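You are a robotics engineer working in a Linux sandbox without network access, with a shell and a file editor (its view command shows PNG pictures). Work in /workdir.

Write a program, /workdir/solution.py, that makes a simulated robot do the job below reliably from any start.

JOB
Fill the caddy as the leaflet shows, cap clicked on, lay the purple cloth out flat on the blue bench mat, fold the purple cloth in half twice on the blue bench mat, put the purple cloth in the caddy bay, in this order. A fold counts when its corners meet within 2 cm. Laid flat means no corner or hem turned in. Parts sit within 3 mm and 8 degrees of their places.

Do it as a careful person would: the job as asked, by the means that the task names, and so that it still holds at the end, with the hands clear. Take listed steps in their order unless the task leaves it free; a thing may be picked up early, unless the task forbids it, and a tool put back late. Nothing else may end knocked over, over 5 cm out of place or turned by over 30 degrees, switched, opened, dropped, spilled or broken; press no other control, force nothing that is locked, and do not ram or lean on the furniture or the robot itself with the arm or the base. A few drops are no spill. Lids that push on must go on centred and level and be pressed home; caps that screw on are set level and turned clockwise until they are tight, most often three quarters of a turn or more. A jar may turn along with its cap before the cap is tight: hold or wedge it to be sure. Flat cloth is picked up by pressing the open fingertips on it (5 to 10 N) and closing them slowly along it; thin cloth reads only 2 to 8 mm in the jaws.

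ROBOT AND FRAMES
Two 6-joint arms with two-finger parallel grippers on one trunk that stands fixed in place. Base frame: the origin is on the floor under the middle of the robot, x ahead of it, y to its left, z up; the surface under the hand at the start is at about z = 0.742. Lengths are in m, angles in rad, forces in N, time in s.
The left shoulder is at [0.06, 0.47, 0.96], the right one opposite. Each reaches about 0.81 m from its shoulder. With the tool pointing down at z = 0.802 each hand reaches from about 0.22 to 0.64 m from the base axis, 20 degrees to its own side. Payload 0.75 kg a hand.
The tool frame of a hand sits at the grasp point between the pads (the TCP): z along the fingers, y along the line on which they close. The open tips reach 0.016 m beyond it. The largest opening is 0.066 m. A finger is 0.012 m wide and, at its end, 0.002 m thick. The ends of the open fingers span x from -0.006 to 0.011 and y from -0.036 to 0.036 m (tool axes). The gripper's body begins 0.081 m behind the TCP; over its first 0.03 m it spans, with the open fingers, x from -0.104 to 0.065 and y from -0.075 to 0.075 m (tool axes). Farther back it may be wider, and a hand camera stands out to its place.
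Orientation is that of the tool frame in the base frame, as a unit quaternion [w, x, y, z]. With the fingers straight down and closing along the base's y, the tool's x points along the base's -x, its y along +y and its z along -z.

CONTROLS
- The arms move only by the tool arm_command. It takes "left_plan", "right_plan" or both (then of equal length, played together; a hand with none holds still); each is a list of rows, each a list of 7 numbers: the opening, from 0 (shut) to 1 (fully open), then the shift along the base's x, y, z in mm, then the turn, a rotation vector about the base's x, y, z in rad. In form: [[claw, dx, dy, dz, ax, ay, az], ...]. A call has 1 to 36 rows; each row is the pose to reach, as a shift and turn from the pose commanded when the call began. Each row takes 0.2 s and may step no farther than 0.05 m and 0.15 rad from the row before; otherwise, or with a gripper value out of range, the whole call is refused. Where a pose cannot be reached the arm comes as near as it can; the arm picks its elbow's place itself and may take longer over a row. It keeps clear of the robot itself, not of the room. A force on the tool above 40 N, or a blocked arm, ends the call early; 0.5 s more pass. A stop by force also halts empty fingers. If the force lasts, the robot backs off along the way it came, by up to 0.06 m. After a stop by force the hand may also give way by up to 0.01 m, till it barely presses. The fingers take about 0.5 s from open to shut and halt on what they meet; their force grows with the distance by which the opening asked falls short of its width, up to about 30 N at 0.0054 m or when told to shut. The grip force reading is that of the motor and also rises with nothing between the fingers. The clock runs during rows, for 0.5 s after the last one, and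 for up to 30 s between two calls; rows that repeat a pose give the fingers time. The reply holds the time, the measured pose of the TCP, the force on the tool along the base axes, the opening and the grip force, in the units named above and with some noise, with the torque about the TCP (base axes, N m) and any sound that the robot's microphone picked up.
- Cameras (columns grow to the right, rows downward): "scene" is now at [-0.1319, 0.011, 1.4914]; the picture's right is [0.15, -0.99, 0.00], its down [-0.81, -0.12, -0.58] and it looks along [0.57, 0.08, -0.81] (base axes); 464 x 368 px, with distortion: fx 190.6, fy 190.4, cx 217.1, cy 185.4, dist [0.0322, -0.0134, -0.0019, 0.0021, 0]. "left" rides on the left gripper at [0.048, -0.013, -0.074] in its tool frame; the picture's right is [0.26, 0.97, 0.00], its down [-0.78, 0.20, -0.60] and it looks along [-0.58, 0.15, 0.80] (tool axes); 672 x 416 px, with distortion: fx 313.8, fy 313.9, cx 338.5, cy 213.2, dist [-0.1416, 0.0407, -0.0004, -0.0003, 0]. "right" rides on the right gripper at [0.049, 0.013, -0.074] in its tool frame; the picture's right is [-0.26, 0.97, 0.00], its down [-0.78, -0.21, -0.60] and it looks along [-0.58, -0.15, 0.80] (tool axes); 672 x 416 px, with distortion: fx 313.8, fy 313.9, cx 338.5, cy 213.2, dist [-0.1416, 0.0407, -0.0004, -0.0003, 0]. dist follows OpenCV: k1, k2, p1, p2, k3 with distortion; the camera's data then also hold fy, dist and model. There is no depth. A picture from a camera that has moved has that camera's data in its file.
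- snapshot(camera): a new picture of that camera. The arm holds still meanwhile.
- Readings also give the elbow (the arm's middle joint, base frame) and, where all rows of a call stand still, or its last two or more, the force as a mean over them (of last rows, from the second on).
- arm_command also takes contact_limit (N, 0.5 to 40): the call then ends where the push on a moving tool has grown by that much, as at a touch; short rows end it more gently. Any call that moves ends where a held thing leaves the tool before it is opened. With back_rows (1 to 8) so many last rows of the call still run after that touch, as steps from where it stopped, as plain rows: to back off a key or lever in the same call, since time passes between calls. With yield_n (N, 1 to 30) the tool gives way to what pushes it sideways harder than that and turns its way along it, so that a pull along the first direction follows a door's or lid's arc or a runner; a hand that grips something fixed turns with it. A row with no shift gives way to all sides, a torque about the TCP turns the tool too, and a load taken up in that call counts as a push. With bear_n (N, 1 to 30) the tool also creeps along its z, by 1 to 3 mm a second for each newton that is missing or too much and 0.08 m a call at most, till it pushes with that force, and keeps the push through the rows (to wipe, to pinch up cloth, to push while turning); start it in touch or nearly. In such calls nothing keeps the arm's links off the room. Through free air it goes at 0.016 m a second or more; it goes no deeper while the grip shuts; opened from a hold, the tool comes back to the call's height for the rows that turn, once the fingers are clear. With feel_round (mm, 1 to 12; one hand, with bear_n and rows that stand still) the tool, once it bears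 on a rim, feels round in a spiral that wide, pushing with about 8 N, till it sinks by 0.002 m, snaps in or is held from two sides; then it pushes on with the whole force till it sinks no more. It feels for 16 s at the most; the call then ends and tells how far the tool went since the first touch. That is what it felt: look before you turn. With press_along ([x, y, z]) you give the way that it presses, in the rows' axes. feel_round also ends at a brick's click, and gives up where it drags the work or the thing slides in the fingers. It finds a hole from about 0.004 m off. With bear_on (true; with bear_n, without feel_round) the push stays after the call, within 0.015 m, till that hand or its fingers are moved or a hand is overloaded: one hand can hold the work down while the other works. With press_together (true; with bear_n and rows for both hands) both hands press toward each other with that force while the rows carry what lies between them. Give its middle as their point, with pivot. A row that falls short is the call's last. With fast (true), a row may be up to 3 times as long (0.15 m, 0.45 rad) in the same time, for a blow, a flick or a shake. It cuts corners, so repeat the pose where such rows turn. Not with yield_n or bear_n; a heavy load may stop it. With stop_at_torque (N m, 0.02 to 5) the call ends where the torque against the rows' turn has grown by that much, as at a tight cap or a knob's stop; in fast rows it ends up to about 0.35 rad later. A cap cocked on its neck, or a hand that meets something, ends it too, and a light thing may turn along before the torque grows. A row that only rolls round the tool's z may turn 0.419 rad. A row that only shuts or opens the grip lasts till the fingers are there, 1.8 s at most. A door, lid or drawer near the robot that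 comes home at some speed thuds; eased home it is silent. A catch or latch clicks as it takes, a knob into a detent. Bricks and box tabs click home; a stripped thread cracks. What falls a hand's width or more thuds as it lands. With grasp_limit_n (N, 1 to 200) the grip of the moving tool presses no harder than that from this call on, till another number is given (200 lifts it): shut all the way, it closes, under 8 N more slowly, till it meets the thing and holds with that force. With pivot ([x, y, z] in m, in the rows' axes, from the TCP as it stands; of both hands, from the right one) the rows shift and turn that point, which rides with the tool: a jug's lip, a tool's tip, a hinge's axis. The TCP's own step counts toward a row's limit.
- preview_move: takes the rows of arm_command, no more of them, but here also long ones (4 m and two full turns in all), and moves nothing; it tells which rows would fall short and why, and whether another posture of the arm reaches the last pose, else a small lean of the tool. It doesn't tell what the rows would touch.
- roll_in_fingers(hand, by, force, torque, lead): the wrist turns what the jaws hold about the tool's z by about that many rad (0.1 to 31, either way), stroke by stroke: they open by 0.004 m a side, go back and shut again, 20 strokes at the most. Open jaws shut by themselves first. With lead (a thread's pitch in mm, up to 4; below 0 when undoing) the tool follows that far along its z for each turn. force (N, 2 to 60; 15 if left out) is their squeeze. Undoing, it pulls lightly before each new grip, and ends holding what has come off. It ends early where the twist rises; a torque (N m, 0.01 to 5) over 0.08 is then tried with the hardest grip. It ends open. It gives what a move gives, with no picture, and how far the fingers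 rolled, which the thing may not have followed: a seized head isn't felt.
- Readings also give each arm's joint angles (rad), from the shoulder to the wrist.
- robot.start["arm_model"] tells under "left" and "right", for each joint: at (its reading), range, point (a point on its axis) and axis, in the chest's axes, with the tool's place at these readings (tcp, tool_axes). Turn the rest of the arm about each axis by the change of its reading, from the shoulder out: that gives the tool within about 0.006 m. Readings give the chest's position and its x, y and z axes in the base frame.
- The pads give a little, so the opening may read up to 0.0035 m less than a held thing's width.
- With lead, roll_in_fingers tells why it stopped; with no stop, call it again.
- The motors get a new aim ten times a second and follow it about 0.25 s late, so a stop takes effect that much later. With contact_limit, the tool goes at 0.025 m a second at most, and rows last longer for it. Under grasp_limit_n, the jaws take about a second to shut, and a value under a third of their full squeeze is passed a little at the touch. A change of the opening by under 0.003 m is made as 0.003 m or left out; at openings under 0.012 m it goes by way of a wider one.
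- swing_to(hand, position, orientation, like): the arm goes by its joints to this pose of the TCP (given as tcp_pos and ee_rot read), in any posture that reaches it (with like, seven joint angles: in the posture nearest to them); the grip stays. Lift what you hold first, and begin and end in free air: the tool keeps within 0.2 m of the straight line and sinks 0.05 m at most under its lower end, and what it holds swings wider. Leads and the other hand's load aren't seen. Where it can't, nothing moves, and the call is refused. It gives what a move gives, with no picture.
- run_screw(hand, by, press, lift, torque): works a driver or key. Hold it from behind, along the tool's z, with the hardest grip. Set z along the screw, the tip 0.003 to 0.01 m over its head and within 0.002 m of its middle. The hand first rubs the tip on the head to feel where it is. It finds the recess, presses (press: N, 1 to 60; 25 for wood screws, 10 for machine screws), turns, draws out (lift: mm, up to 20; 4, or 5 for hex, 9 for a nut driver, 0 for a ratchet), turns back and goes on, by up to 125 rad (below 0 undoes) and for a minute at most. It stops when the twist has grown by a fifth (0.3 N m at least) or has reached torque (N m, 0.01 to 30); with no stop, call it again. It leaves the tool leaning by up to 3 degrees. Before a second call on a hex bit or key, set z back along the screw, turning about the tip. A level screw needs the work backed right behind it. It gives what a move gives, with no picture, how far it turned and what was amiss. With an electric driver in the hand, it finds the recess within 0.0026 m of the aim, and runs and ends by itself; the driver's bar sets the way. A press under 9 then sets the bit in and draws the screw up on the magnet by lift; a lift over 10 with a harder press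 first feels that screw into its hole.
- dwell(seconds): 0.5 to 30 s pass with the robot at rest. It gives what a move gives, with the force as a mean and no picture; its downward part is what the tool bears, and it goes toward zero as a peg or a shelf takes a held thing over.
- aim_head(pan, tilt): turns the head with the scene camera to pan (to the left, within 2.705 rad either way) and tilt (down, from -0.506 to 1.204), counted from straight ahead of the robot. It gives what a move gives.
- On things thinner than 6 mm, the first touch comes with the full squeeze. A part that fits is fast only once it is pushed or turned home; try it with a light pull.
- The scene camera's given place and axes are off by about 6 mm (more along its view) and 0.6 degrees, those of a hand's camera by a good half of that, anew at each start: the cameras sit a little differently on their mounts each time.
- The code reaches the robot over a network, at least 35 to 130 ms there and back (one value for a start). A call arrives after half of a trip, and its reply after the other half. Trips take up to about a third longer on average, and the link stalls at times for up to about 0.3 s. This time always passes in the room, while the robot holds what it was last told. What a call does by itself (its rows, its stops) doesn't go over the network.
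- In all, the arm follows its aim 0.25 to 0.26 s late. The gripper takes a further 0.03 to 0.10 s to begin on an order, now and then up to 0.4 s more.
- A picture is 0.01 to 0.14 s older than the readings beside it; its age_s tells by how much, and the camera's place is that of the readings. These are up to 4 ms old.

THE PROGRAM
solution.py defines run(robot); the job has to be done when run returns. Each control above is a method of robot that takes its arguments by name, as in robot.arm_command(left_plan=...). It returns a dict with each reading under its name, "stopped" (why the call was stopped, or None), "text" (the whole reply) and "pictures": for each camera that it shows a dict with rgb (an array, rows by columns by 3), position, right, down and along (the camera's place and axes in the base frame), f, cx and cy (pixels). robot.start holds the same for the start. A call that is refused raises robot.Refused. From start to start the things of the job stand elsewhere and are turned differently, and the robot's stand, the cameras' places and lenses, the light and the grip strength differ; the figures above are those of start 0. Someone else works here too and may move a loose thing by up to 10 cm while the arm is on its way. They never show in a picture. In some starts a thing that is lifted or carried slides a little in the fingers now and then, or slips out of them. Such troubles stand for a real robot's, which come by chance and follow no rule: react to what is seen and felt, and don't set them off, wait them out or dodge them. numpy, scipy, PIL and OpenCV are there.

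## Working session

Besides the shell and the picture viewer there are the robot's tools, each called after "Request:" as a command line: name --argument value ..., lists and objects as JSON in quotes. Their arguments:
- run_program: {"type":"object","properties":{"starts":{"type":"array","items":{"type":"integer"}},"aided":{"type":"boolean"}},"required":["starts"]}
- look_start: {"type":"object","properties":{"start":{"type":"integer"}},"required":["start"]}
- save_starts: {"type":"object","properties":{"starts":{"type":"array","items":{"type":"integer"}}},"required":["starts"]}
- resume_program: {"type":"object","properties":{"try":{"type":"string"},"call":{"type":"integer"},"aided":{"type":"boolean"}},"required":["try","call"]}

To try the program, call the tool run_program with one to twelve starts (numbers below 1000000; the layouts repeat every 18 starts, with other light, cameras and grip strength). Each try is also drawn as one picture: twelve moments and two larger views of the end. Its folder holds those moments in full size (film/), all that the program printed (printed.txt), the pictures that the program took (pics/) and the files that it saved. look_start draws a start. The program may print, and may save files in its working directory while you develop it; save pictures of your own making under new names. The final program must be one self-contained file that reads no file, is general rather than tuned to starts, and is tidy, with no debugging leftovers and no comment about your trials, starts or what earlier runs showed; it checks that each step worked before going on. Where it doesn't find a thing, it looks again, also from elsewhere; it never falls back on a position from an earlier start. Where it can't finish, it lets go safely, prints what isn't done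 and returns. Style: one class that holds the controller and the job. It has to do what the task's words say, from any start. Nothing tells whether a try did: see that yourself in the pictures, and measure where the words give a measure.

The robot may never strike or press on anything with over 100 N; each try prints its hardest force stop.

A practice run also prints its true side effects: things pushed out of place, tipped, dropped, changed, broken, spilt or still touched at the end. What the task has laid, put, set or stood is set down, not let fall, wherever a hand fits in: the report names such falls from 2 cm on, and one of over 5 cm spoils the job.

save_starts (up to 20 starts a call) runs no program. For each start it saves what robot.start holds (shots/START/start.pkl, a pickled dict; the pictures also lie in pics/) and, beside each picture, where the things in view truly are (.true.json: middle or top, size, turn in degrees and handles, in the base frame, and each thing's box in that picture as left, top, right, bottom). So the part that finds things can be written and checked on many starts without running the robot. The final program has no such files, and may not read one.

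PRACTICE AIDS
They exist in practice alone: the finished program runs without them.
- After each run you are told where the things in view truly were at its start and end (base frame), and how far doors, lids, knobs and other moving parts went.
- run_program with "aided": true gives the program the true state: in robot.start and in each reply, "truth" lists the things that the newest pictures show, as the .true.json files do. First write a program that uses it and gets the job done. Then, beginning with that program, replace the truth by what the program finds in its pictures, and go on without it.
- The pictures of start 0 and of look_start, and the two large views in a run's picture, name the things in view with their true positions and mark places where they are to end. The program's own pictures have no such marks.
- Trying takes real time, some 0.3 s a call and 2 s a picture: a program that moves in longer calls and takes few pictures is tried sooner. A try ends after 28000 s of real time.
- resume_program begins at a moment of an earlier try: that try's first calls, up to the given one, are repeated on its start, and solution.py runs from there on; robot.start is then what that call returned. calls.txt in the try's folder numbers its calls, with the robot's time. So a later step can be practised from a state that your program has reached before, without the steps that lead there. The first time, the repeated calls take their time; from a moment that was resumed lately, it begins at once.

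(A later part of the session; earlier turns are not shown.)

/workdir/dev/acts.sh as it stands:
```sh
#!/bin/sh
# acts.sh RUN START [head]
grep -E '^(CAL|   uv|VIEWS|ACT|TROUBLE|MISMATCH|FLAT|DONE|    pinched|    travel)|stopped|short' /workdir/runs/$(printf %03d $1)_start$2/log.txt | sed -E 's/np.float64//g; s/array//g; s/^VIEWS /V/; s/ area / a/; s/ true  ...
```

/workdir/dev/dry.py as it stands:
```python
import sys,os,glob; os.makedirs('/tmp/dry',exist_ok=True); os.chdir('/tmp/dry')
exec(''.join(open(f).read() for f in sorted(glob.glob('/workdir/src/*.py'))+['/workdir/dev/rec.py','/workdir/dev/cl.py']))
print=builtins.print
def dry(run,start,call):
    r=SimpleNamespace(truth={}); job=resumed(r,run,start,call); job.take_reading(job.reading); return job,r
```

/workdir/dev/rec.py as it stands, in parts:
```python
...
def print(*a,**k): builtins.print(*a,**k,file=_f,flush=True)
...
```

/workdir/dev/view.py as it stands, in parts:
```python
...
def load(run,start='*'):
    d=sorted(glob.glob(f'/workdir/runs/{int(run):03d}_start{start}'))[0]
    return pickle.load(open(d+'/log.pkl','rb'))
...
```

Request:
run_program --starts '[1,5,17,11]' --aided true

```text
start 1: the program ran to its end; ended at 423 s after 171 calls; force stops 0; side effects: none; picture: runs/079_start1/film.png
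truly, at the start (base frame, m): screen cleaner bottle middle [0.648, -0.327, 0.791], turned -80.0 degrees; swab tube middle [0.531, -0.343, 0.784], turned -100.0 degrees; dust brush middle [0.499, -0.453, 0.793], turned -108.0 degrees; spray cap middle [0.611, -0.434, 0.756], turned 99.0 degrees; purple cloth middle [0.441, 0.315, 0.755], its own corners [[0.45, 0.382, 0.748], [0.411, 0.316, 0.741], [0.44, 0.197, 0.741], [0.53, 0.372, 0.741]], 24% lying open; blue bench mat top [0.455, -0.15, 0.742], turned -90.0 degrees; caddy bay top [0.301, -0.335, 0.746], turned -90.0 degrees; cleaning caddy middle [0.335, -0.335, 0.757], turned -90.0 degrees; slim battery middle [0.53, -0.665, 0.756], turned -90.0 degrees
truly, at the end (base frame, m): screen cleaner bottle middle [0.648, -0.327, 0.791], turned -80.0 degrees; swab tube middle [0.531, -0.343, 0.784], turned -100.0 degrees; dust brush middle [0.499, -0.453, 0.793], turned -108.0 degrees; spray cap middle [0.611, -0.434, 0.756], turned 99.0 degrees; purple cloth middle [0.29, -0.348, 0.752], its own corners [[0.349, -0.265, 0.751], [0.34, -0.265, 0.749], [0.339, -0.268, 0.752], [0.329, -0.261, 0.747]], 26% lying open; blue bench mat top [0.455, -0.15, 0.742], turned -90.0 degrees; caddy bay top [0.301, -0.335, 0.746], turned -90.0 degrees; cleaning caddy middle [0.335, -0.335, 0.757], turned -90.0 degrees; red scrap tray middle [0.38, 0.57, 0.754], turned -90.0 degrees; grey bumper middle [0.314, 0.795, 0.771], turned -90.0 degrees; phone bezel middle [0.38, 0.795, 0.77], turned -90.0 degrees; cracked display middle [0.38, 0.795, 0.768], turned -90.0 degrees; rugged phone body middle [0.38, 0.795, 0.763], turned -90.0 degrees; orange bumper middle [0.446, 0.795, 0.771], turned -90.0 degrees

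start 5: the program ran to its end; ended at 599 s after 229 calls; force stops 1, the hardest at 40 N; side effects: none; picture: runs/079_start5/film.png
truly, at the start (base frame, m): screen cleaner bottle middle [0.647, -0.424, 0.791], turned -117.0 degrees; swab tube middle [0.618, -0.549, 0.784], turned -84.0 degrees; dust brush middle [0.651, -0.476, 0.793], turned -113.0 degrees; spray cap middle [0.559, -0.263, 0.756], turned 166.0 degrees; purple cloth middle [0.451, 0.186, 0.754], its own corners [[0.46, 0.247, 0.744], [0.408, 0.181, 0.741], [0.442, 0.055, 0.743], [0.541, 0.257, 0.741]], 29% lying open; blue bench mat top [0.555, -0.25, 0.742], turned -90.0 degrees; caddy bay top [0.401, -0.435, 0.746], turned -90.0 degrees; back cover middle [0.485, -0.855, 0.748], turned -95.0 degrees; phone frame middle [0.485, -0.955, 0.745], turned -86.0 degrees
truly, at the end (base frame, m): swab tube middle [0.618, -0.549, 0.784], turned -84.0 degrees; dust brush middle [0.651, -0.476, 0.793], turned -113.0 degrees; spray cap middle [0.563, -0.273, 0.756], turned 162.0 degrees; purple cloth middle [0.464, -0.055, 0.744], its own corners [[0.328, 0.077, 0.76], [0.528, 0.066, 0.757], [0.559, -0.202, 0.745], [0.323, -0.202, 0.743]], 87% lying open; blue bench mat top [0.555, -0.25, 0.742], turned -90.0 degrees; caddy bay top [0.401, -0.435, 0.746], turned -90.0 degrees; leaflet middle [0.792, -0.29, 0.875], turned -91.0 degrees; cleaning caddy middle [0.435, -0.435, 0.757], turned -90.0 degrees; red scrap tray middle [0.48, 0.47, 0.754], turned -90.0 degrees
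<run_path>.Trouble: the cloth does not lie flat on the mat

start 17: the program ran to its end; ended at 653 s after 273 calls; force stops 0; side effects: none; picture: runs/079_start17/film.png
truly, at the start (base frame, m): screen cleaner bottle middle [0.605, -0.136, 0.791], turned 180.0 degrees; swab tube middle [0.602, -0.365, 0.784], turned 58.0 degrees; dust brush middle [0.673, -0.45, 0.793], turned -91.0 degrees; spray cap middle [0.606, -0.421, 0.756], turned 139.0 degrees; purple cloth middle [0.393, 0.303, 0.76], its own corners [[0.432, 0.366, 0.745], [0.355, 0.314, 0.741], [0.329, 0.195, 0.746], [0.509, 0.316, 0.741]], 27% lying open; blue bench mat top [0.505, -0.2, 0.742], turned -90.0 degrees; caddy bay top [0.351, -0.385, 0.746], turned -90.0 degrees; cleaning caddy middle [0.385, -0.385, 0.757], turned -90.0 degrees; leaflet middle [0.742, -0.181, 0.875], turned -90.0 degrees
truly, at the end (base frame, m): screen cleaner bottle middle [0.605, -0.136, 0.791], turned 180.0 degrees; dust brush middle [0.673, -0.45, 0.793], turned -91.0 degrees; spray cap middle [0.606, -0.421, 0.756], turned 139.0 degrees; purple cloth middle [0.355, -0.026, 0.744], its own corners [[0.494, 0.112, 0.767], [0.498, -0.171, 0.753], [0.214, -0.171, 0.759], [0.208, 0.118, 0.745]], 97% lying open; caddy bay top [0.351, -0.385, 0.746], turned -90.0 degrees; cleaning caddy middle [0.385, -0.385, 0.757], turned -90.0 degrees
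<run_path>.Trouble: the cloth does not lie flat on the mat

start 11: the program ran to its end; ended at 641 s after 274 calls; force stops 0; side effects: none; picture: runs/079_start11/film.png
truly, at the start (base frame, m): screen cleaner bottle middle [0.661, -0.244, 0.791], turned 107.0 degrees; swab tube middle [0.62, -0.195, 0.784], turned 104.0 degrees; dust brush middle [0.663, -0.35, 0.793], turned -111.0 degrees; spray cap middle [0.616, -0.41, 0.756], turned -122.0 degrees; purple cloth middle [0.493, 0.431, 0.755], its own corners [[0.548, 0.484, 0.748], [0.465, 0.466, 0.741], [0.384, 0.352, 0.741], [0.604, 0.406, 0.741]], 30% lying open; blue bench mat top [0.555, -0.1, 0.742], turned -90.0 degrees; caddy bay top [0.401, -0.285, 0.746], turned -90.0 degrees; back cover middle [0.485, -0.705, 0.748], turned -95.0 degrees; phone frame middle [0.485, -0.805, 0.745], turned -86.0 degrees
truly, at the end (base frame, m): screen cleaner bottle middle [0.661, -0.244, 0.791], turned 107.0 degrees; swab tube middle [0.62, -0.195, 0.784], turned 104.0 degrees; dust brush middle [0.663, -0.35, 0.793], turned -111.0 degrees; spray cap middle [0.616, -0.41, 0.756], turned -122.0 degrees; purple cloth middle [0.416, 0.002, 0.744], its own corners [[0.553, 0.153, 0.746], [0.564, -0.139, 0.743], [0.324, -0.149, 0.746], [0.298, 0.141, 0.764]], 90% lying open; caddy bay top [0.401, -0.285, 0.746], turned -90.0 degrees; cleaning caddy middle [0.435, -0.285, 0.757], turned -90.0 degrees
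<run_path>.Trouble: the cloth does not lie flat on the mat
```

```bash
cd /workdir; for s in 1 5 17 11; do echo "== $s"; sh dev/acts.sh 79 $s 99 75; done
```

```text
== 1
CAL right [816, 815, 815, 816, 817] 806|CAL left [427, 436, 442, 442] 451
V25,27 a0.22 t0.24|DRAG [(2, 2)]|p [0.0027]
V42,44 a0.35 t0.37|HANG False 0.52 [(2, 1), (3, 3)]|spare 0.08|p [0.0025, 0.0028]
V63,65 a0.91 t0.89|FLAT? [299 265 292 274.] [3.8 2.4 3.4 1.4]|HANG True 1.35 [(0, 1), (1, 2)]|#75 HL|p scoop 0.0018|#86 HL|p scoop 0.0018
V98,100 a1.0 t1.0|FLAT? [299 294 296 297.] [2.9 2.4 3.6 2.3]|DONE flat 100 [[1, 4], [-1, -2], [4, -5], [3, 0]] [5 2 1 1.]|p [0.0023, 0.0024]|MISMATCH half 0.302 0.130 [9, 11, 291, 293, 299, 301] z [6, 2, 1, 1]|p scoop 0.002|MISMATCH released [5, 12, 12, 96, 97, 101] z [5, 5, 4, 1]|   uv [(-3, -1, 5), (-8, 0, 5), (-91, 49, 4), (-3, 10, 1)]|MISMATCH stroked [5, 12, 12, 96, 97, 101] z [5, 5, 4, 1]|   uv [(-3, -1, 5), (-8, 0, 5), (-91, 49, 4), (-3, 10, 1)]
V142,144 a0.26 t0.26|p scoop 0.0063|MISMATCH scooped [6, 12, 14, 92, 94, 98] z [5, 3, 5, 1]|MISMATCH laid [4, 9, 10, 12, 14, 21] z [9, 8, 11, 5]|   uv [(45, 68, 9), (36, 68, 8), (35, 66, 11), (25, 74, 5)]
V169,171 a0.26 t0.26|MISMATCH stowed [4, 9, 10, 12, 13, 21] z [9, 7, 10, 5]|   uv [(45, 71, 9), (36, 71, 7), (35, 68, 10), (25, 75, 5)]|
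== 5
CAL right [819, 822, 818, 824, 825] 822|CAL left [486, 493, 491, 505] 518
V25,27 a0.27 t0.29|DRAG [(2, 9)]|#34 HL|p [0.0]|T:the pinch took no cloth
V37,39 a0.26 t0.29|DRAG [(2, 6)]|p [0.0031]
V54,56 a0.37 t0.38|HANG False 0.69 [(2, 6), (3, 4)]|spare 0.03|#64 HL|p [0.0022, 0.0024]
V75,77 a0.83 t0.82|HANG True 1.57 [(0, 4), (1, 7)]|p scoop 0.002|#96 HL|p scoop 0.0019
V115,117 a0.93 t0.91|FLAT? [300 273 292 282.] [1.7 2.9 9.3 4.4]|HANG True 1.06 [(0, 6), (1, 6)]|#127 stops so far: 1, the hardest at 40 N | stopped in row 4 (left hand): t|p scoop 0.0019|#136 stops so far: 1, the hardest at 40 N | HL|p scoop 0.002
V148,150,152,154 a0.94 t0.93 seen 0.91|FLAT? [301 279 291 279.] [ 2.4  1.3 11.6  4.3]|HANG False 0.22 [(0, 6), (1, 8)]|spare 0.03|p [0.0026, 0.002]
V172,174 a0.87 t0.87|DRAG [(3, 2)]|p [0.0026]
V189,191 a0.7 t0.71|HANG False 0.41 [(0, 20), (3, 8)]|spare 0.03|p [0.0024, 0.0022]
V210,212 a0.74 t0.75|HANG False 0.84 [(1, 14), (2, 8)]|spare 0.03|#220 stops so far: 1, the hardest at 40 N | HL|#221 stops so far: 1, the hardest at 40 N | HL|p [0.0019, 0.0022]|
== 17
CAL right [814, 821, 820, 823, 814] 820|CAL left [490, 34, 401, 503] 535
V25,27 a0.25 t0.27|DRAG [(2, 5)]|p [0.0027]
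V42,44 a0.39 t0.4|HANG False 0.69 [(2, 2), (3, 0)]|spare 0.08|p [0.0027, 0.0027]
V62,64 a0.86 t0.84|HANG True 1.57 [(0, 3), (1, 0)]|p scoop 0.0024|p scoop 0.002
V96,98 a0.99 t1.0|FLAT? [295 292 302 295.] [2  6.2 9.2 4.6]|HANG True 0.38 [(2, 3), (3, 5)]|p scoop 0.002|p scoop 0.0024
V130,132 a0.92 t0.9|FLAT? [298 270 300 271.] [6.8 0.7 0.6 3.5]|HANG True 0.13 [(1, 14), (0, 9)]|p scoop 0.0024|p scoop 0.0017
V171,173 a0.85 t0.84|HANG True 0.26 [(2, 19), (3, 19)]|p scoop 0.0027|p scoop 0.0024
V205,207 a0.82 t0.81|DRAG [(3, 13)]|p [0.0024]
V222,224 a0.53 t0.54|HANG False 0.21 [(1, 9), (0, 34)]|spare 0.08|p [0.0027, 0.0027]
V243,245 a0.92 t0.92|FLAT? [285 281 298 276.] [4.3 2.6 0.9 3.7]|HANG True 0.29 [(3, 6), (2, 2)]|p scoop 0.0014|p scoop 0.002|
== 11
CAL right [712, 707, 714, 717, 712] 710|CAL left [451, 466, 469, 474] 485
V25,27 a0.29 t0.3|DRAG [(2, 8)]|p [0.0025]
V42,44 a0.48 t0.48|HANG False 0.82 [(2, 7), (3, 7)]|spare 0.03|p [0.0025, 0.0022]
V63,65 a0.93 t0.87|FLAT? [299 269 300 280.] [13   4.3  8.1  1.1]|HANG True 1.38 [(0, 8), (1, 4)]|#76 HL|p scoop 0.0022|p scoop 0.0016
V97,99,101,103 a1.01 t1.0 seen 0.98|FLAT? [300 296 300 298.] [3.7 4.5 1.4 7 ]|HANG True 1.16 [(0, 7), (1, 3)]|p scoop 0.0019|#120 right hand out of reach, approached as far as the arm can: row 2 (row |#121 right hand out of reach, approached as far as the arm can: row 1 (row |#128 HL|p scoop 0.0|T:the scoop took no cloth
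V134,136,138,140 a0.99 t0.98 seen 0.96|FLAT? [306 292 291 296.] [ 6.2  5.1 11.1  8.2]|HANG True 0.31 [(2, 0), (3, 4)]|p scoop 0.0019|p scoop 0.0019
V171,173 a0.94 t0.91|FLAT? [305 273 303 273.] [ 7.3  2   1.3 11.3]|HANG True 0.27 [(1, 1), (0, 2)]|p scoop 0.0016|#194 HL|p scoop 0.0|T:the scoop took no cloth
V204,206 a0.89 t0.87|DRAG [(3, 26)]|p [0.0029]
V221,223 a0.6 t0.58|HANG False 0.35 [(1, 6), (0, 7)]|spare 0.03|p [0.0025, 0.0025]
V242,244 a0.96 t0.93 seen 0.99|FLAT? [301 281 302 280.] [4.7 5.7 5.9 1.3]|HANG True 1.13 [(3, 6), (2, 3)]|p scoop 0.0019|p scoop 0.0019|
```

```bash
cd /workdir; python3 dev/ortho.py 4 79:5:75,77 79:5:115,117 79:5:148,150,152,154 79:17:96,98 79:17:130,132 79:11:97,99,101,103 79:11:134,136,138,140 79:11:171,173; cat dev/ortho.py | head -30
```

```text
# ortho.py RUN:START:idx,idx ... : top views of the cloth from logged pictures, with true corners and found corners
exec(open('/workdir/dev/dry.py').read())
sys.path.insert(0,'/workdir/dev')
from view import load,rgb as _rgb,sheet
def views_of(run,start,idx,log=None):
    log=log or load(run,start); out=[]
    for k in idx:
        job,r=dry(run,start,k); (c,p),=log[k][2]['pictures'].items(); v=job.make_view(c,dict(p,rgb=_rgb(p))); job.register(v); out.append(v)
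    return out,job,r
def topview(views,o,C=None,half=0.24,cell=0.0012,label=''):
    c=o.centre; grid=ground_grid(c-half,c+half,cell,BENCH+0.002); acc=0; W=1e-9
    for v in views:
        px=project(v,grid); w=sample(v.clear,px)*(0.3/np.linalg.norm(grid-v.pose[:3,3],axis=-1))**12
        acc=acc+w[...,None]*np.stack([sample(np.ascontiguousarray(v.rgb[...,i]),px) for i in (2,1,0)],-1); W=W+w
    im=np.ascontiguousarray(np.clip(acc/W[...,None]*1.2,0,255).astype(np.uint8)[::-1,::-1]); n=im.shape[0]
    P=lambda p: tuple(int(x) for x in (n-1-(np.array(p[:2])-(c-half))/cell)[::-1])
    for k in cloth_corners(o): cv2.circle(im,P(k.point),6,(0,255,0),1); cv2.putText(im,f'{k.score:.2f}',np.add(P(k.point),(6,14)),0,0.4,(0,255,0),1)
    for i,p in enumerate(C if C is not None else []): cv2.circle(im,P(p),2,(0,255,255),-1); cv2.putText(im,str(i),np.add(P(p),(-12,-4)),0,0.5,(0,255,255),1)
    cv2.putText(im,label,(4,16),0,0.55,(255,255,255),1); return im
if __name__=='__main__':
    ims=[]
    for a in sys.argv[2:]:
        run,start,idx=a.split(':'); V,job,r=views_of(int(run),int(start),[int(k) for k in idx.split(',')])
        ims.append(topview(V,cloth_outline(V),np.array(r.truth['purple cloth']['own_corners']),label=a))
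    sheet(ims,int(sys.argv[1]),'/workdir/pics/a.png')
```

View /workdir/pics/a.png

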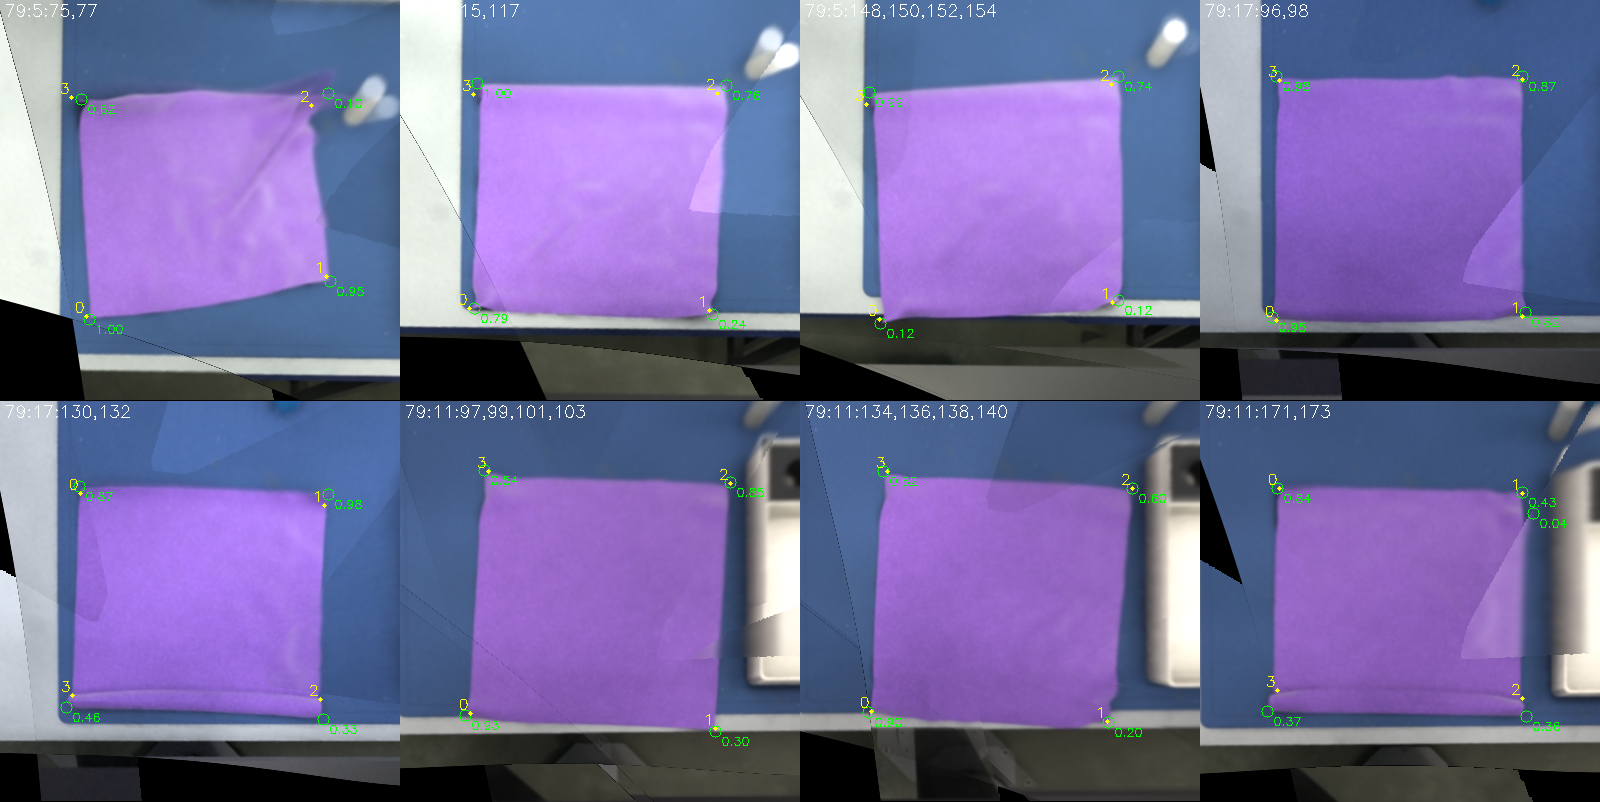

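```bash
cd /workdir/dev; cat > cs.py <<'E'
# cs.py RUN START idx,idx : true cloth corners (mm), mat near edge
import sys,pickle,numpy as np
log=pickle.load(open(f'/workdir/runs/{int(sys.argv[1]):03d}_start{sys.argv[2]}/log.pkl','rb')); T={}
want=[int(k) for k in sys.argv[3].split(',')]
for k,x in enumerate(log):
    for t in x[2].get('truth') or []: T[t['name']]=t
    if k in want:
        C=np.array(T['purple cloth']['own_corners']); m=T['blue bench mat']
        print(k,((C-[0,0,0.742])*1000).round().astype(int).tolist(),T['purple cloth'].get('lies_open'),'mat edge',round(1000*((m.get('top') or m.get('centre'))[0]-0.29)))
E
python3 cs.py 79 1 100; python3 cs.py 79 5 77,117,154; python3 cs.py 79 17 98,132; python3 cs.py 79 11 65,103,140,173; sed -n 1,40p ../src/10_geom.py | grep -v '^$' | cut -c1-150; grep -n "def outside" -A6 ../src/10_geom.py; awk '/^  #(8[5-9]|9[0-6]) /' ../runs/079_start11/log.txt | cut -c1-230
```

```text
100 [[230, 144, 5], [211, -149, 2], [508, -170, 1], [522, 124, 1]] 1.0 mat edge 165
77 [[309, 54, 1], [357, -234, 3], [562, -215, 1], [572, 72, 1]] 0.82 mat edge 265
117 [[264, 75, 5], [261, -213, 8], [522, -223, 1], [520, 70, 1]] 0.91 mat edge 265
154 [[235, 66, -3], [255, -214, 15], [517, -212, 1], [493, 81, 1]] 0.93 mat edge 265
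98 [[211, 123, -1], [216, -173, 1], [500, -172, 1], [499, 119, 1]] 1.0 mat edge 215
132 [[493, 113, 15], [479, -180, 15], [246, -175, 2], [251, 122, 4]] 0.9 mat edge 215
65 [[332, 172, 1], [311, -118, 8], [574, -143, 1], [598, 122, 1]] 0.87 mat edge 265
103 [[264, 150, 0], [245, -144, 6], [539, -162, 1], [554, 128, 1]] 1.0 mat edge 265
140 [[262, 147, -1], [250, -137, 4], [530, -166, 1], [550, 128, 1]] 0.98 mat edge 265
173 [[547, 144, 13], [542, -148, 3], [295, -148, 3], [305, 147, 3]] 0.91 mat edge 265
"""Fill the cleaning caddy, then spread the purple cloth, fold it twice and stow it."""
from itertools import permutations, product
from types import SimpleNamespace
import cv2
import numpy as np
from scipy.ndimage import gaussian_filter1d, maximum_filter1d
from scipy.spatial import cKDTree
from scipy.spatial.transform import Rotation
SIDES, OTHER = ("left", "right"), {"left": "right", "right": "left"}
UP = np.array([0.0, 0.0, 1.0])
# The bench and its things (m). The caddy's x axis points from its bay to its sockets.
BENCH = 0.742
MAT_HALF = np.array([0.29, 0.34])
CADDY_HALF = np.array([0.135, 0.100])
RIM_HEIGHT, DIVIDER_HEIGHT, FOAM_HEIGHT, FLOOR_HEIGHT = 0.030, 0.029, 0.0278, 0.004
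FOAM_NEAR, FOAM_FAR, FOAM_SIDE = 0.0674, 0.1325, 0.0975
BAY_MIDDLE, BAY_HALF = -0.034, 0.097
SOCKETS = {"bottle": (0.1001, 0.060, 0.0157), "tube": (0.1001, 0.0, 0.0117), "brush": (0.1001, -0.060, 0.0087)}
PROFILES = {  # From the foot up: radius and height in mm, and the colour of the surface that begins there.
    "bottle": [(15, 0, "azure"), (15, 27.6, "light"), (15.4, 27.7, "light"), (15.4, 66, "azure"), (15, 66.1, "azure"),
               (15, 70.2, "azure"), (9.6, 74.4, "light"), (9.6, 86.5, "light"), (6, 86.8, "light"), (6, 98, "light")],
    "tube": [(11, 0, "light"), (11, 31.5, "light"), (11.4, 31.6, "light"), (11.4, 62.2, "light"), (11, 62.3, "light"),
             (11, 71.9, "green"), (12, 72, "green"), (12, 84, "green")],
    "brush": [(8, 0, "orange"), (8, 60, "orange"), (6.4, 65.8, "light"), (6.1, 76, "dark"), (9, 95.6, "dark"),
              (7, 103, "dark")],
    "cap": [(12.5, 0, "light"), (12.5, 28, "light")],
}
GRIP_HEIGHTS = {"bottle": 0.058, "tube": 0.060, "brush": 0.056, "cap": 0.023}
CAP_SEAT, STAND_OFF = 0.073, 0.075
LEAFLET_HALF, LEAFLET_TOP, LEAFLET_FOOT = 0.21, np.array([0.134, 0.0, 0.265]), 0.193
CLOTH, STITCH = 0.295, 0.002
PINCH, PEEL, STOW, OVERHANG, INSET = 0.044, 0.034, 0.06, 0.007, 0.02
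PINCH_BITE, SCOOP_BITE = (PINCH / 2 + 0.008, 0.012), (PINCH / 2 - OVERHANG, 0.007)
# The robot.
JOINTS = [0, 1, 3, 4, 5, 6]
UPPER_ARM, FOREARM, HAND, ELBOW_CRANK = 0.3058, 0.300, 0.1996, 0.1955
247:def outside(pose, half, places):
248-    """How far places lie outside a rectangle on the bench; below zero inside it."""
249-    beyond = np.abs((places - pose[:2, 3]) @ pose[:2, :2]) - half
250-    return np.linalg.norm(np.maximum(beyond, 0), axis=-1) + np.minimum(beyond.max(-1), 0)
251-
252-
253-PARKED = {"left": tool_pose((0.3, 0.48, 1.01)), "right": tool_pose((0.3, -0.5, 1.01))}
  #85 t=215.1 arm_command r n=4 p=[0.3383, -0.1165, 0.7586] F=[-6.2, -3.8, 11.3] gap=0.025 gf=1.1 {'bear_n': 7, 'press_along': [0, 0, -1]} w=4.7 
  #86 t=216.5 arm_command r n=4 p=[0.3385, -0.1152, 0.7583] F=[-3.4, -2.3, 7.6] gap=0.0177 gf=0.0 {'bear_n': 7, 'press_along': [0, 0, -1]} w=4.4 
  #87 t=217.9 arm_command r n=4 p=[0.344, -0.1145, 0.7591] F=[-4.4, -3.1, 10.1] gap=0.0016 gf=28.7 {'bear_n': 7, 'press_along': [0, 0, -1]} w=3.3 
  #88 t=219.3 arm_command r n=4 p=[0.3503, -0.1176, 0.7853] F=[-0.2, -0.7, -1.7] gap=0.0016 gf=29.2  w=3.8 
  #89 t=225.7 arm_command l n=27 p=[0.6601, 0.1299, 1.0438] F=[-7.3, 3.5, -3.1] gap=0.0021 gf=29.4 r n=27 p=[0.6611, -0.1408, 1.0415] F=[-7.0, -4.4, -3.2] gap=0.0016 gf=28.7  w=15.3 
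  #90 t=228.3 dwell {'seconds': 2} w=4.7 
  #91 t=236.9 arm_command l n=36 p=[0.3542, 0.1376, 0.8135] F=[0.8, -1.1, 1.0] gap=0.0019 gf=29.5 r n=36 p=[0.3492, -0.1478, 0.8118] F=[1.0, 0.7, 1.4] gap=0.0015 gf=28.3  w=21.8 
  #92 t=239.1 arm_command l n=8 p=[0.2999, 0.1385, 0.7941] F=[2.9, -3.8, -0.7] gap=0.0019 gf=29.2 r n=8 p=[0.2965, -0.1474, 0.7931] F=[3.2, 2.2, -1.9] gap=0.0015 gf=28.5  w=6.2 
  #93 t=240.9 arm_command l n=4 p=[0.298, 0.1393, 0.794] F=[1.8, -1.3, -1.1] gap=0.03 gf=0.0 r n=4 p=[0.2945, -0.1479, 0.7932] F=[1.0, 1.7, -2.6] gap=0.03 gf=0.1  w=3.1 
  #94 t=243.0 arm_command l n=7 p=[0.2978, 0.1393, 0.8634] F=[-0.2, 0.7, -1.8] gap=0.03 gf=0.0 r n=7 p=[0.2931, -0.148, 0.8599] F=[-1.2, -0.3, -1.8] gap=0.03 gf=0.0  w=1.7 
  #95 t=248.4 arm_command r n=23 p=[0.3015, -0.5013, 1.0157] F=[3.2, -0.2, 0.6] gap=0.03 gf=0.1  w=4.1 
  #96 t=251.2 arm_command l n=10 p=[0.4292, 0.2631, 1.0846] F=[-0.3, -0.6, -1.6] gap=0.066 gf=0.0  w=2.6 
```

```bash
cd /workdir/dev; awk '/^  #(10[2-9]|11[0-2]|14[0-4]) /' ../runs/079_start5/log.txt | cut -c1-200 | sed -E 's/F=\[[^]]*\] //g'; python3 cs.py 79 5 106,107,108,109,110,111,112; python3 cs.py 79 11 89,90,91,92,93,94
```

```text
  #102 t=250.5 arm_command r n=4 p=[0.3921, -0.2148, 0.7608] gap=0.0036 gf=3.7 {'bear_n': 7, 'press_along': [0, 0, -1]} w=3.3 
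  #103 t=251.9 arm_command r n=4 p=[0.3921, -0.2149, 0.7607] gap=0.0036 gf=4.0 {'bear_n': 7, 'press_along': [0, 0, -1]} w=3.7 
  #104 t=253.4 arm_command r n=4 p=[0.3921, -0.2149, 0.7608] gap=0.0036 gf=3.8 {'bear_n': 7, 'press_along': [0, 0, -1]} w=4.6 
  #105 t=254.8 arm_command r n=4 p=[0.3922, -0.2149, 0.7608] gap=0.0036 gf=4.2 {'bear_n': 7, 'press_along': [0, 0, -1]} w=4.5 
  #106 t=256.2 arm_command r n=4 p=[0.3977, -0.2157, 0.7788] gap=0.0019 gf=32.7  w=5.3 
  #107 t=262.5 arm_command l n=26 p=[0.6203, 0.0717, 1.0316] gap=0.0019 gf=32.5 r n=26 p=[0.6284, -0.2087, 1.0403] gap=0.0019 gf=33.0  w=24.0 
  #108 t=265.1 dwell {'seconds': 2} w=9.4 
  #109 t=273.5 arm_command l n=36 p=[0.3183, 0.0665, 0.8033] gap=0.0017 gf=33.1 r n=36 p=[0.3187, -0.2175, 0.7966] gap=0.0019 gf=32.8  w=30.6 
  #110 t=274.9 arm_command l n=4 p=[0.2984, 0.0657, 0.7997] gap=0.0017 gf=32.2 r n=4 p=[0.2984, -0.2186, 0.7929] gap=0.0019 gf=32.5  w=4.6 
  #111 t=276.8 arm_command l n=4 p=[0.2971, 0.0672, 0.7993] gap=0.0294 gf=0.1 r n=4 p=[0.2977, -0.2203, 0.7927] gap=0.0296 gf=0.1  w=3.4 
  #112 t=278.8 arm_command l n=7 p=[0.296, 0.069, 0.8666] gap=0.0294 gf=0.0 r n=7 p=[0.2959, -0.2219, 0.8607] gap=0.0296 gf=0.1  w=1.8 
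  #140 t=342.9 arm_command l n=28 p=[0.6153, 0.0681, 1.0301] gap=0.0019 gf=19.9 r n=28 p=[0.6243, -0.2029, 1.0377] gap=0.002 gf=32.9  w=24.3 stops so far: 1, t
  #141 t=345.4 dwell {'seconds': 2} w=9.2 stops so far: 1, the hardest at 40 N
  #142 t=353.8 arm_command l n=36 p=[0.3058, 0.0607, 0.8047] gap=0.0019 gf=19.9 r n=36 p=[0.3089, -0.2141, 0.7969] gap=0.002 gf=33.1  w=31.1 stops so far: 1, t
  #143 t=354.9 arm_command l n=3 p=[0.2965, 0.0607, 0.8043] gap=0.0019 gf=19.8 r n=3 p=[0.2995, -0.214, 0.795] gap=0.002 gf=32.4  w=4.5 stops so far: 1, the ha
  #144 t=362.5 arm_command l n=4 p=[0.2916, 0.0562, 0.8051] gap=0.0298 gf=0.1 r n=4 p=[0.2984, -0.2248, 0.7927] gap=0.0292 gf=0.0  w=22.0 stops so far: 1, the 
106 [[349, 49, 27], [399, -224, 30], [562, -215, 1], [572, 72, 1]] 0.73 mat edge 265
107 [[630, 67, 276], [631, -216, 288], [621, -217, 13], [609, 75, 16]] 0.11 mat edge 265
108 [[631, 68, 276], [632, -217, 288], [646, -217, 14], [634, 75, 15]] 0.11 mat edge 265
109 [[310, 72, 40], [317, -224, 51], [543, -222, 1], [539, 70, 1]] 0.83 mat edge 265
110 [[290, 71, 36], [297, -225, 48], [524, -223, 1], [520, 70, 1]] 0.83 mat edge 265
111 [[264, 75, 5], [261, -213, 8], [522, -223, 1], [520, 70, 1]] 0.91 mat edge 265
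112 [[264, 75, 5], [261, -213, 8], [522, -223, 1], [520, 70, 1]] 0.91 mat edge 265
89 [[675, 137, 283], [658, -136, 303], [680, -149, 16], [671, 141, 30]] 0.17 mat edge 265
90 [[676, 137, 284], [658, -136, 304], [681, -148, 16], [673, 142, 31]] 0.17 mat edge 265
91 [[350, 148, 58], [353, -137, 78], [589, -149, 1], [582, 142, 1]] 0.85 mat edge 265
92 [[295, 149, 39], [300, -136, 59], [539, -162, 1], [554, 128, 1]] 0.9 mat edge 265
93 [[264, 150, 0], [245, -144, 6], [539, -162, 1], [554, 128, 1]] 1.0 mat edge 265
94 [[264, 150, 0], [245, -144, 6], [539, -162, 1], [554, 128, 1]] 1.0 mat edge 265
```

```bash
cd /workdir; awk '/^  #(11[4-9]|12[0-9]|13[0-9]|140) /' runs/079_start1/log.txt | sed -E 's/F=\[[^]]*\] //g; s/ w=[0-9.]+//; s/arm_command //; s/, .press_along.*//' | cut -c1-120; cd dev; python3 cs.py 79 1 124,125,126,127,128,129,130,131,132,133,134,135,136,137,138; cat z.py | head -20
```

```text
  #114 t=296.3 l n=10 p=[0.4458, 0.1314, 0.9339] gap=0.0658 gf=0.2  
  #115 snapshot {'camera': 'left'}
  #116 t=299.2 l n=9 p=[0.2711, -0.0298, 0.9249] gap=0.0658 gf=0.1  
  #117 snapshot {'camera': 'left'}
  #118 t=302.0 r n=7 p=[0.3765, -0.1591, 0.7765] gap=0.0024 gf=23.8  
  #119 t=309.7 l n=33 p=[0.278, -0.0833, 0.8233] gap=0.0338 gf=0.0  
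  #120 snapshot {'camera': 'left'}
  #121 t=311.7 l n=5 p=[0.2732, -0.0854, 0.7771] gap=0.0338 gf=0.0  
  #122 t=313.5 l n=6 p=[0.2733, -0.0886, 0.7634] gap=0.0338 gf=0.1  
  #123 t=314.9 l n=4 p=[0.2733, -0.0888, 0.7633] gap=0.0337 gf=0.0 {'bear_n': 7
  #124 t=315.9 l n=2 p=[0.2734, -0.0888, 0.7633] gap=0.0337 gf=0.1 {'bear_n': 7
  #125 t=319.6 r n=12 p=[0.3804, -0.0527, 0.8283] gap=0.0024 gf=23.9  
  #126 t=321.1 l n=4 p=[0.2779, -0.0879, 0.7639] gap=0.027 gf=0.1 {'bear_n': 7
  #127 t=322.5 l n=4 p=[0.2811, -0.0855, 0.7641] gap=0.0198 gf=0.0 {'bear_n': 7
  #128 t=323.9 l n=4 p=[0.2842, -0.0835, 0.764] gap=0.0127 gf=4.8 {'bear_n': 7
  #129 t=325.3 l n=4 p=[0.2863, -0.0816, 0.7655] gap=0.0072 gf=18.7 {'bear_n': 7
  #130 t=326.7 l n=4 p=[0.2904, -0.0743, 0.7834] gap=0.002 gf=6.4  
  #131 t=331.1 l n=15 p=[0.3783, 0.0158, 0.8685] gap=0.002 gf=6.0 r n=15 p=[0.4616, -0.0702, 0.8639] gap=0.0024 gf=24.2 
  #132 snapshot {'camera': 'left'}
  #133 t=336.9 l n=18 p=[0.4721, 0.1227, 0.7806] gap=0.0019 gf=6.1 r n=18 p=[0.5309, 0.019, 0.7751] gap=0.0025 gf=24.3  
  #134 t=339.3 l n=4 p=[0.4716, 0.1227, 0.7787] gap=0.0197 gf=0.1 r n=4 p=[0.5296, 0.0195, 0.7744] gap=0.0198 gf=0.1  
  #135 t=341.2 l n=6 p=[0.4811, 0.1477, 0.8283] gap=0.0197 gf=0.1 r n=6 p=[0.531, -0.0092, 0.825] gap=0.0198 gf=0.1  
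  #136 snapshot {'camera': 'left'}
  #137 t=348.3 l n=28 p=[0.4874, 0.1487, 0.8203] gap=0.0 gf=18.9  
  #138 t=349.5 l n=1 p=[0.4878, 0.1486, 0.8211] gap=0.0658 gf=0.0  
  #139 snapshot {'camera': 'left'}
  #140 t=356.8 r n=30 p=[0.3005, -0.4956, 1.0284] gap=0.0198 gf=0.2  
124 [[469, 138, 6], [264, -73, 4], [261, -80, 1], [473, 130, 1]] 0.51 mat edge 165
125 [[469, 138, 6], [266, -76, 3], [265, -82, 1], [473, 130, 1]] 0.41 mat edge 165
126 [[468, 138, 6], [269, -78, 4], [268, -84, 1], [473, 130, 1]] 0.41 mat edge 165
127 [[468, 138, 6], [269, -78, 4], [268, -84, 1], [473, 130, 1]] 0.41 mat edge 165
128 [[468, 138, 6], [272, -77, 7], [273, -80, 2], [473, 130, 1]] 0.41 mat edge 165
129 [[467, 138, 6], [279, -76, 14], [271, -81, 1], [473, 130, 1]] 0.41 mat edge 165
130 [[466, 138, 6], [282, -67, 32], [268, -77, 14], [473, 130, 1]] 0.41 mat edge 165
131 [[462, 136, 5], [370, 22, 117], [368, -28, 25], [470, 129, 1]] 0.34 mat edge 165
132 [[462, 136, 5], [370, 22, 117], [367, -28, 26], [470, 129, 1]] 0.34 mat edge 165
133 [[462, 137, 6], [457, 128, 28], [437, 40, 4], [470, 129, 1]] 0.26 mat edge 165
134 [[462, 137, 6], [459, 131, 18], [437, 39, 4], [470, 129, 1]] 0.26 mat edge 165
135 [[462, 137, 5], [459, 133, 5], [437, 39, 4], [470, 129, 1]] 0.26 mat edge 165
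136 [[462, 137, 5], [459, 133, 5], [437, 39, 4], [470, 129, 1]] 0.26 mat edge 165
137 [[462, 137, 5], [459, 133, 5], [437, 39, 4], [470, 129, 1]] 0.26 mat edge 165
138 [[462, 137, 5], [459, 133, 5], [437, 39, 4], [470, 129, 1]] 0.26 mat edge 165
# z.py RUN:START idx cols : crops round the fingertips
import os,sys,cv2,numpy as np
from view import load,rgb,sheet
log=load(*sys.argv[1].split(':')); ims=[]
ks=[k for p in sys.argv[2].split(',') for k in range(int(p.split('-')[0]),int(p.split('-')[-1])+1) if k<len(log)]
for k in ks:
    for c,p in log[k][2].get('pictures',{}).items():
        if c=='scene' or k==0: continue
        im=cv2.rotate(rgb(p)[:,:,::-1].copy(),cv2.ROTATE_180); im=cv2.resize(im[eval(os.environ.get("Z","np.s_[130:390,150:522]"))],None,fx=float(os.environ.get("F",1)),fy=float(os.environ.get("F",1)))
        cv2.putText(im,f'{k}{c[0]}',(5,25),0,0.9,(0,255,255),2); ims.append(im)
sheet(ims,int(sys.argv[3]),'/workdir/pics/a.png',int(sys.argv[4]) if len(sys.argv)>4 else 1500)
```

```bash
cd /workdir/dev; python3 z.py 79:1 120,124-131,132 5 1700
```

```text
(no output)
```

View /workdir/pics/a.png

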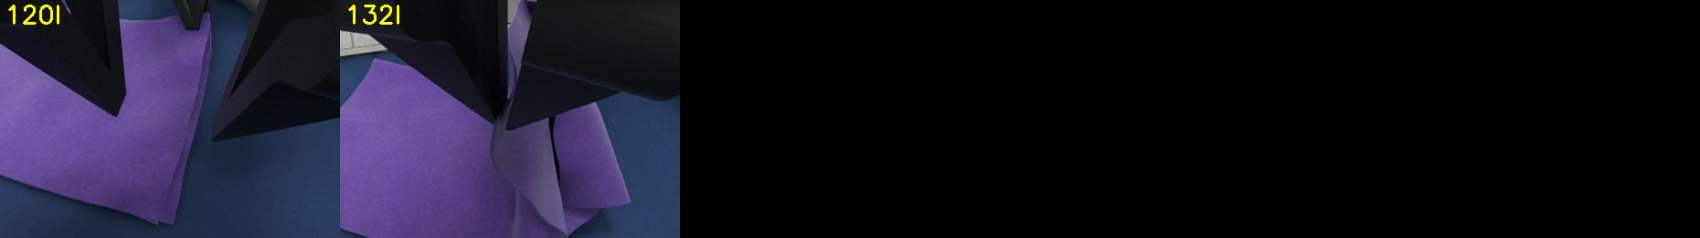

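```bash
cd /workdir/dev; python3 - <<'E'
from view import load
log=load('79','1')
for k in range(125,132):
    n,kw,r=log[k]; print(k,[[round(x,3) for x in row[:4]] for row in kw.get('left_plan',[])][:4], r['stopped'], r['left_contact_force'])
E
grep -n "def send" -A42 ../src/40_robot.py
```

```text
125 [] None [-2.6, 7.8, 7.4]
126 [[0.518, 6.9, 7.239, 0.0], [0.412, 8.832, 9.267, 0.0], [0.412, 9.315, 9.774, 0.0], [0.412, 9.315, 9.774, 0.0]] None [-0.2, -4.8, 8.2]
127 [[0.409, 0.221, 0.229, -0.0], [0.303, 2.144, 2.255, 0.0], [0.303, 2.622, 2.765, 0.0], [0.303, 2.622, 2.765, 0.0]] None [0.1, -6.2, 8.5]
128 [[0.3, -0.037, -0.039, 0.0], [0.194, 1.889, 1.984, 0.0], [0.194, 2.367, 2.493, 0.0], [0.194, 2.367, 2.493, 0.0]] None [0.0, -5.3, 7.8]
129 [[0.192, -0.05, -0.052, 0.0], [0.0, 3.456, 3.624, 0.0], [0.0, 4.332, 4.544, 0.0], [0.0, 4.332, 4.544, 0.0]] None [0.2, -7.2, 7.4]
130 [[0.0, -3.721, -11.828, 32.643], [0.0, -2.15, -10.002, 40.13], [0.0, -1.417, -9.151, 43.624], [0.0, -1.104, -8.784, 45.116]] None [1.1, -3.3, -1.1]
131 [[0.0, 8.164, 7.902, 9.183], [0.0, 15.443, 16.325, 18.143], [0.0, 22.717, 24.736, 27.102], [0.0, 29.987, 33.138, 36.059]] None [3.7, -5.9, -1.3]
59:    def send(self, commands, grips=None, **options):
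60-        """Play joint commands as rows; False if the arm stopped or fell short."""
61-        rows = {side: np.array([self.arms[side].command, *path]) for side, path in commands.items()}
62-        strides = np.max([[np.linalg.norm(difference(*(chain(self.arms[side], end)[0] for end in ends)).reshape(2, 3),
63-                                          axis=1) / (0.046, 0.135) for ends in zip(path, path[1:])]
64-                          for side, path in rows.items()], (0, 2))
65-        times = np.concatenate([np.linspace(row, row + 1, int(stride) + 2)[1:] for row, stride in enumerate(strides)])
66-        for first in range(0, len(times), 36):
67-            plans = {}
68-            for side, path in rows.items():
69-                arm, plan = self.arms[side], plans.setdefault(side + "_plan", [])
70-                origin = chain(arm, arm.command)[0]
71-                openings = np.broadcast_to((grips or {}).get(side, arm.grip), len(strides))
72-                for time in times[first:first + 36]:
73-                    arm.command = np.array([np.interp(time, range(len(path)), joint) for joint in path.T])
74-                    arm.grip = float(openings[int(np.ceil(time)) - 1])
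75-                    change = difference(origin, chain(arm, arm.command)[0])
76-                    plan.append([arm.grip, *(change[:3] * 1000).tolist(), *change[3:].tolist()])
77-            self.take_reading(self.robot.arm_command(**plans, **options))
78-            if self.reading["stopped"] or "short" in self.reading["text"]:
79-                for side in commands:
80-                    self.arms[side].command = self.arms[side].angles.copy()
81-                return False
82-        return True
83-
84-    def move(self, paths, step=0.04, grips=None, free=True, **options):
85-        """Take the tools through true poses, leading each joint by its friction's dead band."""
86-        paths = {side: [self.tool(side), *path] for side, path in paths.items()}
87-        changes = {side: np.array([difference(*ends) for ends in zip(path, path[1:])]) for side, path in paths.items()}
88-        lengths = np.max([np.linalg.norm(change.reshape(-1, 2, 3), axis=2) / (step, 0.12)
89-                          for change in changes.values()], (0, 2))
90-        times = np.concatenate([np.linspace(leg, leg + 1, int(length) + 2)[1:] for leg, length in enumerate(lengths)])
91-        last = times[-1] - (times[-2] if len(times) > 1 else 0.0)
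92-        times = np.r_[times[:-1], times[-1] - last * np.array([0.4, 0.12, 0.0])]
93-        commands, leads = {}, {}
94-        for side, path in paths.items():
95-            arm, commands[side] = self.arms[side], []
96-            angles = anchor = arm.angles
97-            lead = np.clip(arm.command - angles, -DEAD_BAND, DEAD_BAND)
98-            for time in times:
99-                leg = int(np.ceil(time)) - 1
100-                angles = self.angles_for(side, nudge(path[leg], changes[side][leg] * (time - leg)), angles)[0]
101-                moved = np.abs(angles - anchor) > 0.001
```

```bash
cd /workdir; awk '/^  #(10[1-9]|11[0-4]) /' runs/079_start1/log.txt | sed -E 's/F=\[[^]]*\] //g; s/ w=[0-9.]+//; s/arm_command //; s/, .press_along.*//' | cut -c1-120; cat dev/e48.py; grep -n "def hold_pose" -A12 src/10_geom.py; grep -n "def hand_points" -A22 src/10_geom.py
```

```text
  #101 t=260.5 l n=20 p=[0.3707, 0.1222, 0.8308] gap=0.044 gf=0.1  
  #102 snapshot {'camera': 'left'}
  #103 t=264.8 r n=16 p=[0.3592, -0.1553, 0.8141] gap=0.0444 gf=0.0  
  #104 snapshot {'camera': 'right'}
  #105 t=268.1 l n=6 p=[0.3739, 0.1234, 0.7786] gap=0.044 gf=0.1 r n=6 p=[0.3608, -0.1496, 0.7767] gap=0.0444 gf=0.1  
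  #106 t=270.5 l n=6 p=[0.3751, 0.1204, 0.7621] gap=0.0441 gf=0.5 r n=6 p=[0.3618, -0.148, 0.7608] gap=0.0443 gf=1.4  
  #107 t=271.9 l n=4 p=[0.375, 0.1204, 0.7621] gap=0.0441 gf=0.0 r n=4 p=[0.3614, -0.1483, 0.7609] gap=0.0438 gf=0.1 {'b
  #108 t=277.0 l n=11 p=[0.3746, 0.117, 0.7619] gap=0.0024 gf=24.2 r n=11 p=[0.3611, -0.1459, 0.761] gap=0.0024 gf=23.4 
  #109 t=278.7 l n=5 p=[0.3741, 0.1175, 0.7896] gap=0.0023 gf=23.4 r n=5 p=[0.3626, -0.1456, 0.794] gap=0.0024 gf=23.7  
  #110 t=287.2 l n=36 p=[0.5203, 0.0662, 0.7964] gap=0.0023 gf=23.6 r n=36 p=[0.3445, -0.1357, 0.8013] gap=0.0023 gf=24.
  #111 t=288.8 l n=5 p=[0.5453, 0.0407, 0.7722] gap=0.0024 gf=24.0 r n=5 p=[0.3662, -0.1604, 0.778] gap=0.0024 gf=23.5  
  #112 t=291.4 l n=4 p=[0.5453, 0.0412, 0.7722] gap=0.0298 gf=0.1  
  #113 t=293.4 l n=7 p=[0.5462, 0.0396, 0.8401] gap=0.0298 gf=0.1  
  #114 t=296.3 l n=10 p=[0.4458, 0.1314, 0.9339] gap=0.0658 gf=0.2  
def main(r):
    job=resumed(r,67,55,104); near,along=job.folding_place(); across=-leftward(along); job.take_reading(r.start)
    C=truec(job)[[1,2],:2]; near=along*(C@along).min()+across*(C@across).min(); heading=heading_of(along); crease=job.tips('right')
    gap,pin,inset=0.034,0.021,0.024
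    ways=job.handiest({'left':[t for t in job.touches('left',near+inset*across+(pin-gap/2)*along,heading-np.pi/2,gap/2*along,gap)],'right':job.holds('right',crease,heading,0.2*along-0.5*across,80)})
    job.bring({'right':[ways['right'].pose]}); job.hover('left',ways['left'],gap); print('ACT lean',ways['left'].lean,ways['left'].flip)
    job.pin('left',ways['left'],along); job.bear({'left':np.zeros((2,6))},force=7,bear_on=True); r.snapshot(camera='left')
    P=job.tips('left')+np.r_[along,0]*gap/2; d=np.linalg.norm((job.tips('right')-P)[:2]); print('ACT d',d,rel(job,'left',(1,2),along))
    for el,az in ((0.6,0.2),(0.75,0.9),(0.7,1.15)):
        q=P+(d+0.003)*np.r_[np.cos(el)*(np.cos(az)*across+np.sin(az)*along),np.sin(el)]
        try: w=job.handiest({'left':[SimpleNamespace(pose=job.tool('left'),cost=0)],'right':job.holds('right',q,heading-0.5*az,-0.55*across,120)})
        except Trouble: print('ACT no room',el,az); break
        job.move({'right':[w['right'].pose]},0.015); r.snapshot(camera='left'); print('ACT',el,az,rel(job,'left',(1,2),along))
    def bear(self,*a,_b=CaddyJob.bear,**k):
        d=_b(self,*a,**k); r.snapshot(camera='left'); print('ACT',rel(job,'left',(1,2),along)); return d
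    CaddyJob.bear=bear
    job.scoop('left',along); job.lift(['left'],0.03); r.snapshot(camera='left'); print('ACT',rel(job,'left',(1,2),along))
226:def hold_pose(point, heading, flip, lean, tilt=0.0):
227-    """The tool's pose with the fingertips at a point, closing across a heading, leaning along it and tilted to its left."""
228-    slanted = turn(UP * heading) @ turn((tilt, 0, 0))
229-    return frame(point, slanted) @ tool_pose((0, 0, 0), 0, lean, flip * np.pi) @ frame(-TIP)
230-
231-
232-def leftward(vector):
233-    """A level vector turned a quarter turn to the left."""
234-    return np.array([-vector[1], vector[0]])
235-
236-
237-def above(place, height):
238-    """The point at a height over a place on the bench."""
177:def hand_points(gap):
178-    """Points on the fingers, their rail, the wrist and the two camera mounts, in the tool's frame."""
179-    blocks = [((-0.028, 0.028), max(0.063, gap / 2 + 0.044), (-0.105, -0.075)), ((-0.104, -0.04), 0.023, (-0.13, -0.083)),
180-              ((0.04, 0.065), 0.025, (-0.09, -0.066)), ((-0.025, 0.025), 0.025, (-0.2, -0.12))]
181-    pieces = [lattice((x[0], -y, z[0]), (x[1] - x[0], 0, 0), (0, 2 * y, 0), (0, 0, z[1] - z[0]), spacing=0.019) for x, y, z in blocks]
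182-    for share in np.linspace(0, 1, 11):
183-        section = lattice((-0.004 - 0.026 * share, gap / 2, 0.016 - 0.097 * share), (0.013 + 0.035 * share, 0, 0),
184-                          (0, 0.003 + 0.04 * share, 0), spacing=0.016)
185-        pieces += [section, section * (1, -1, 1)]
186-    return np.vstack(pieces)
187-
188-
189-def leaflet_points():
190-    """Points on the leaflet's easel, in the frame of its lower front edge."""
191-    corner, across = np.array([0, -LEAFLET_HALF, 0]), np.array([0, 2 * LEAFLET_HALF, 0])
192-    back = LEAFLET_TOP - (LEAFLET_FOOT, 0, 0)
193-    ends = [lattice(corner + end + share * LEAFLET_TOP, ((1 - share) * LEAFLET_FOOT, 0, 0))
194-            for end in (0, across) for share in np.linspace(0, 1, 27)]
195-    return np.vstack([lattice(corner, across, LEAFLET_TOP), lattice(corner + (LEAFLET_FOOT, 0, 0), across, back), *ends])
196-
197-
198-def caddy_points():
199-    """Points on the caddy's rim and its foam block."""
```

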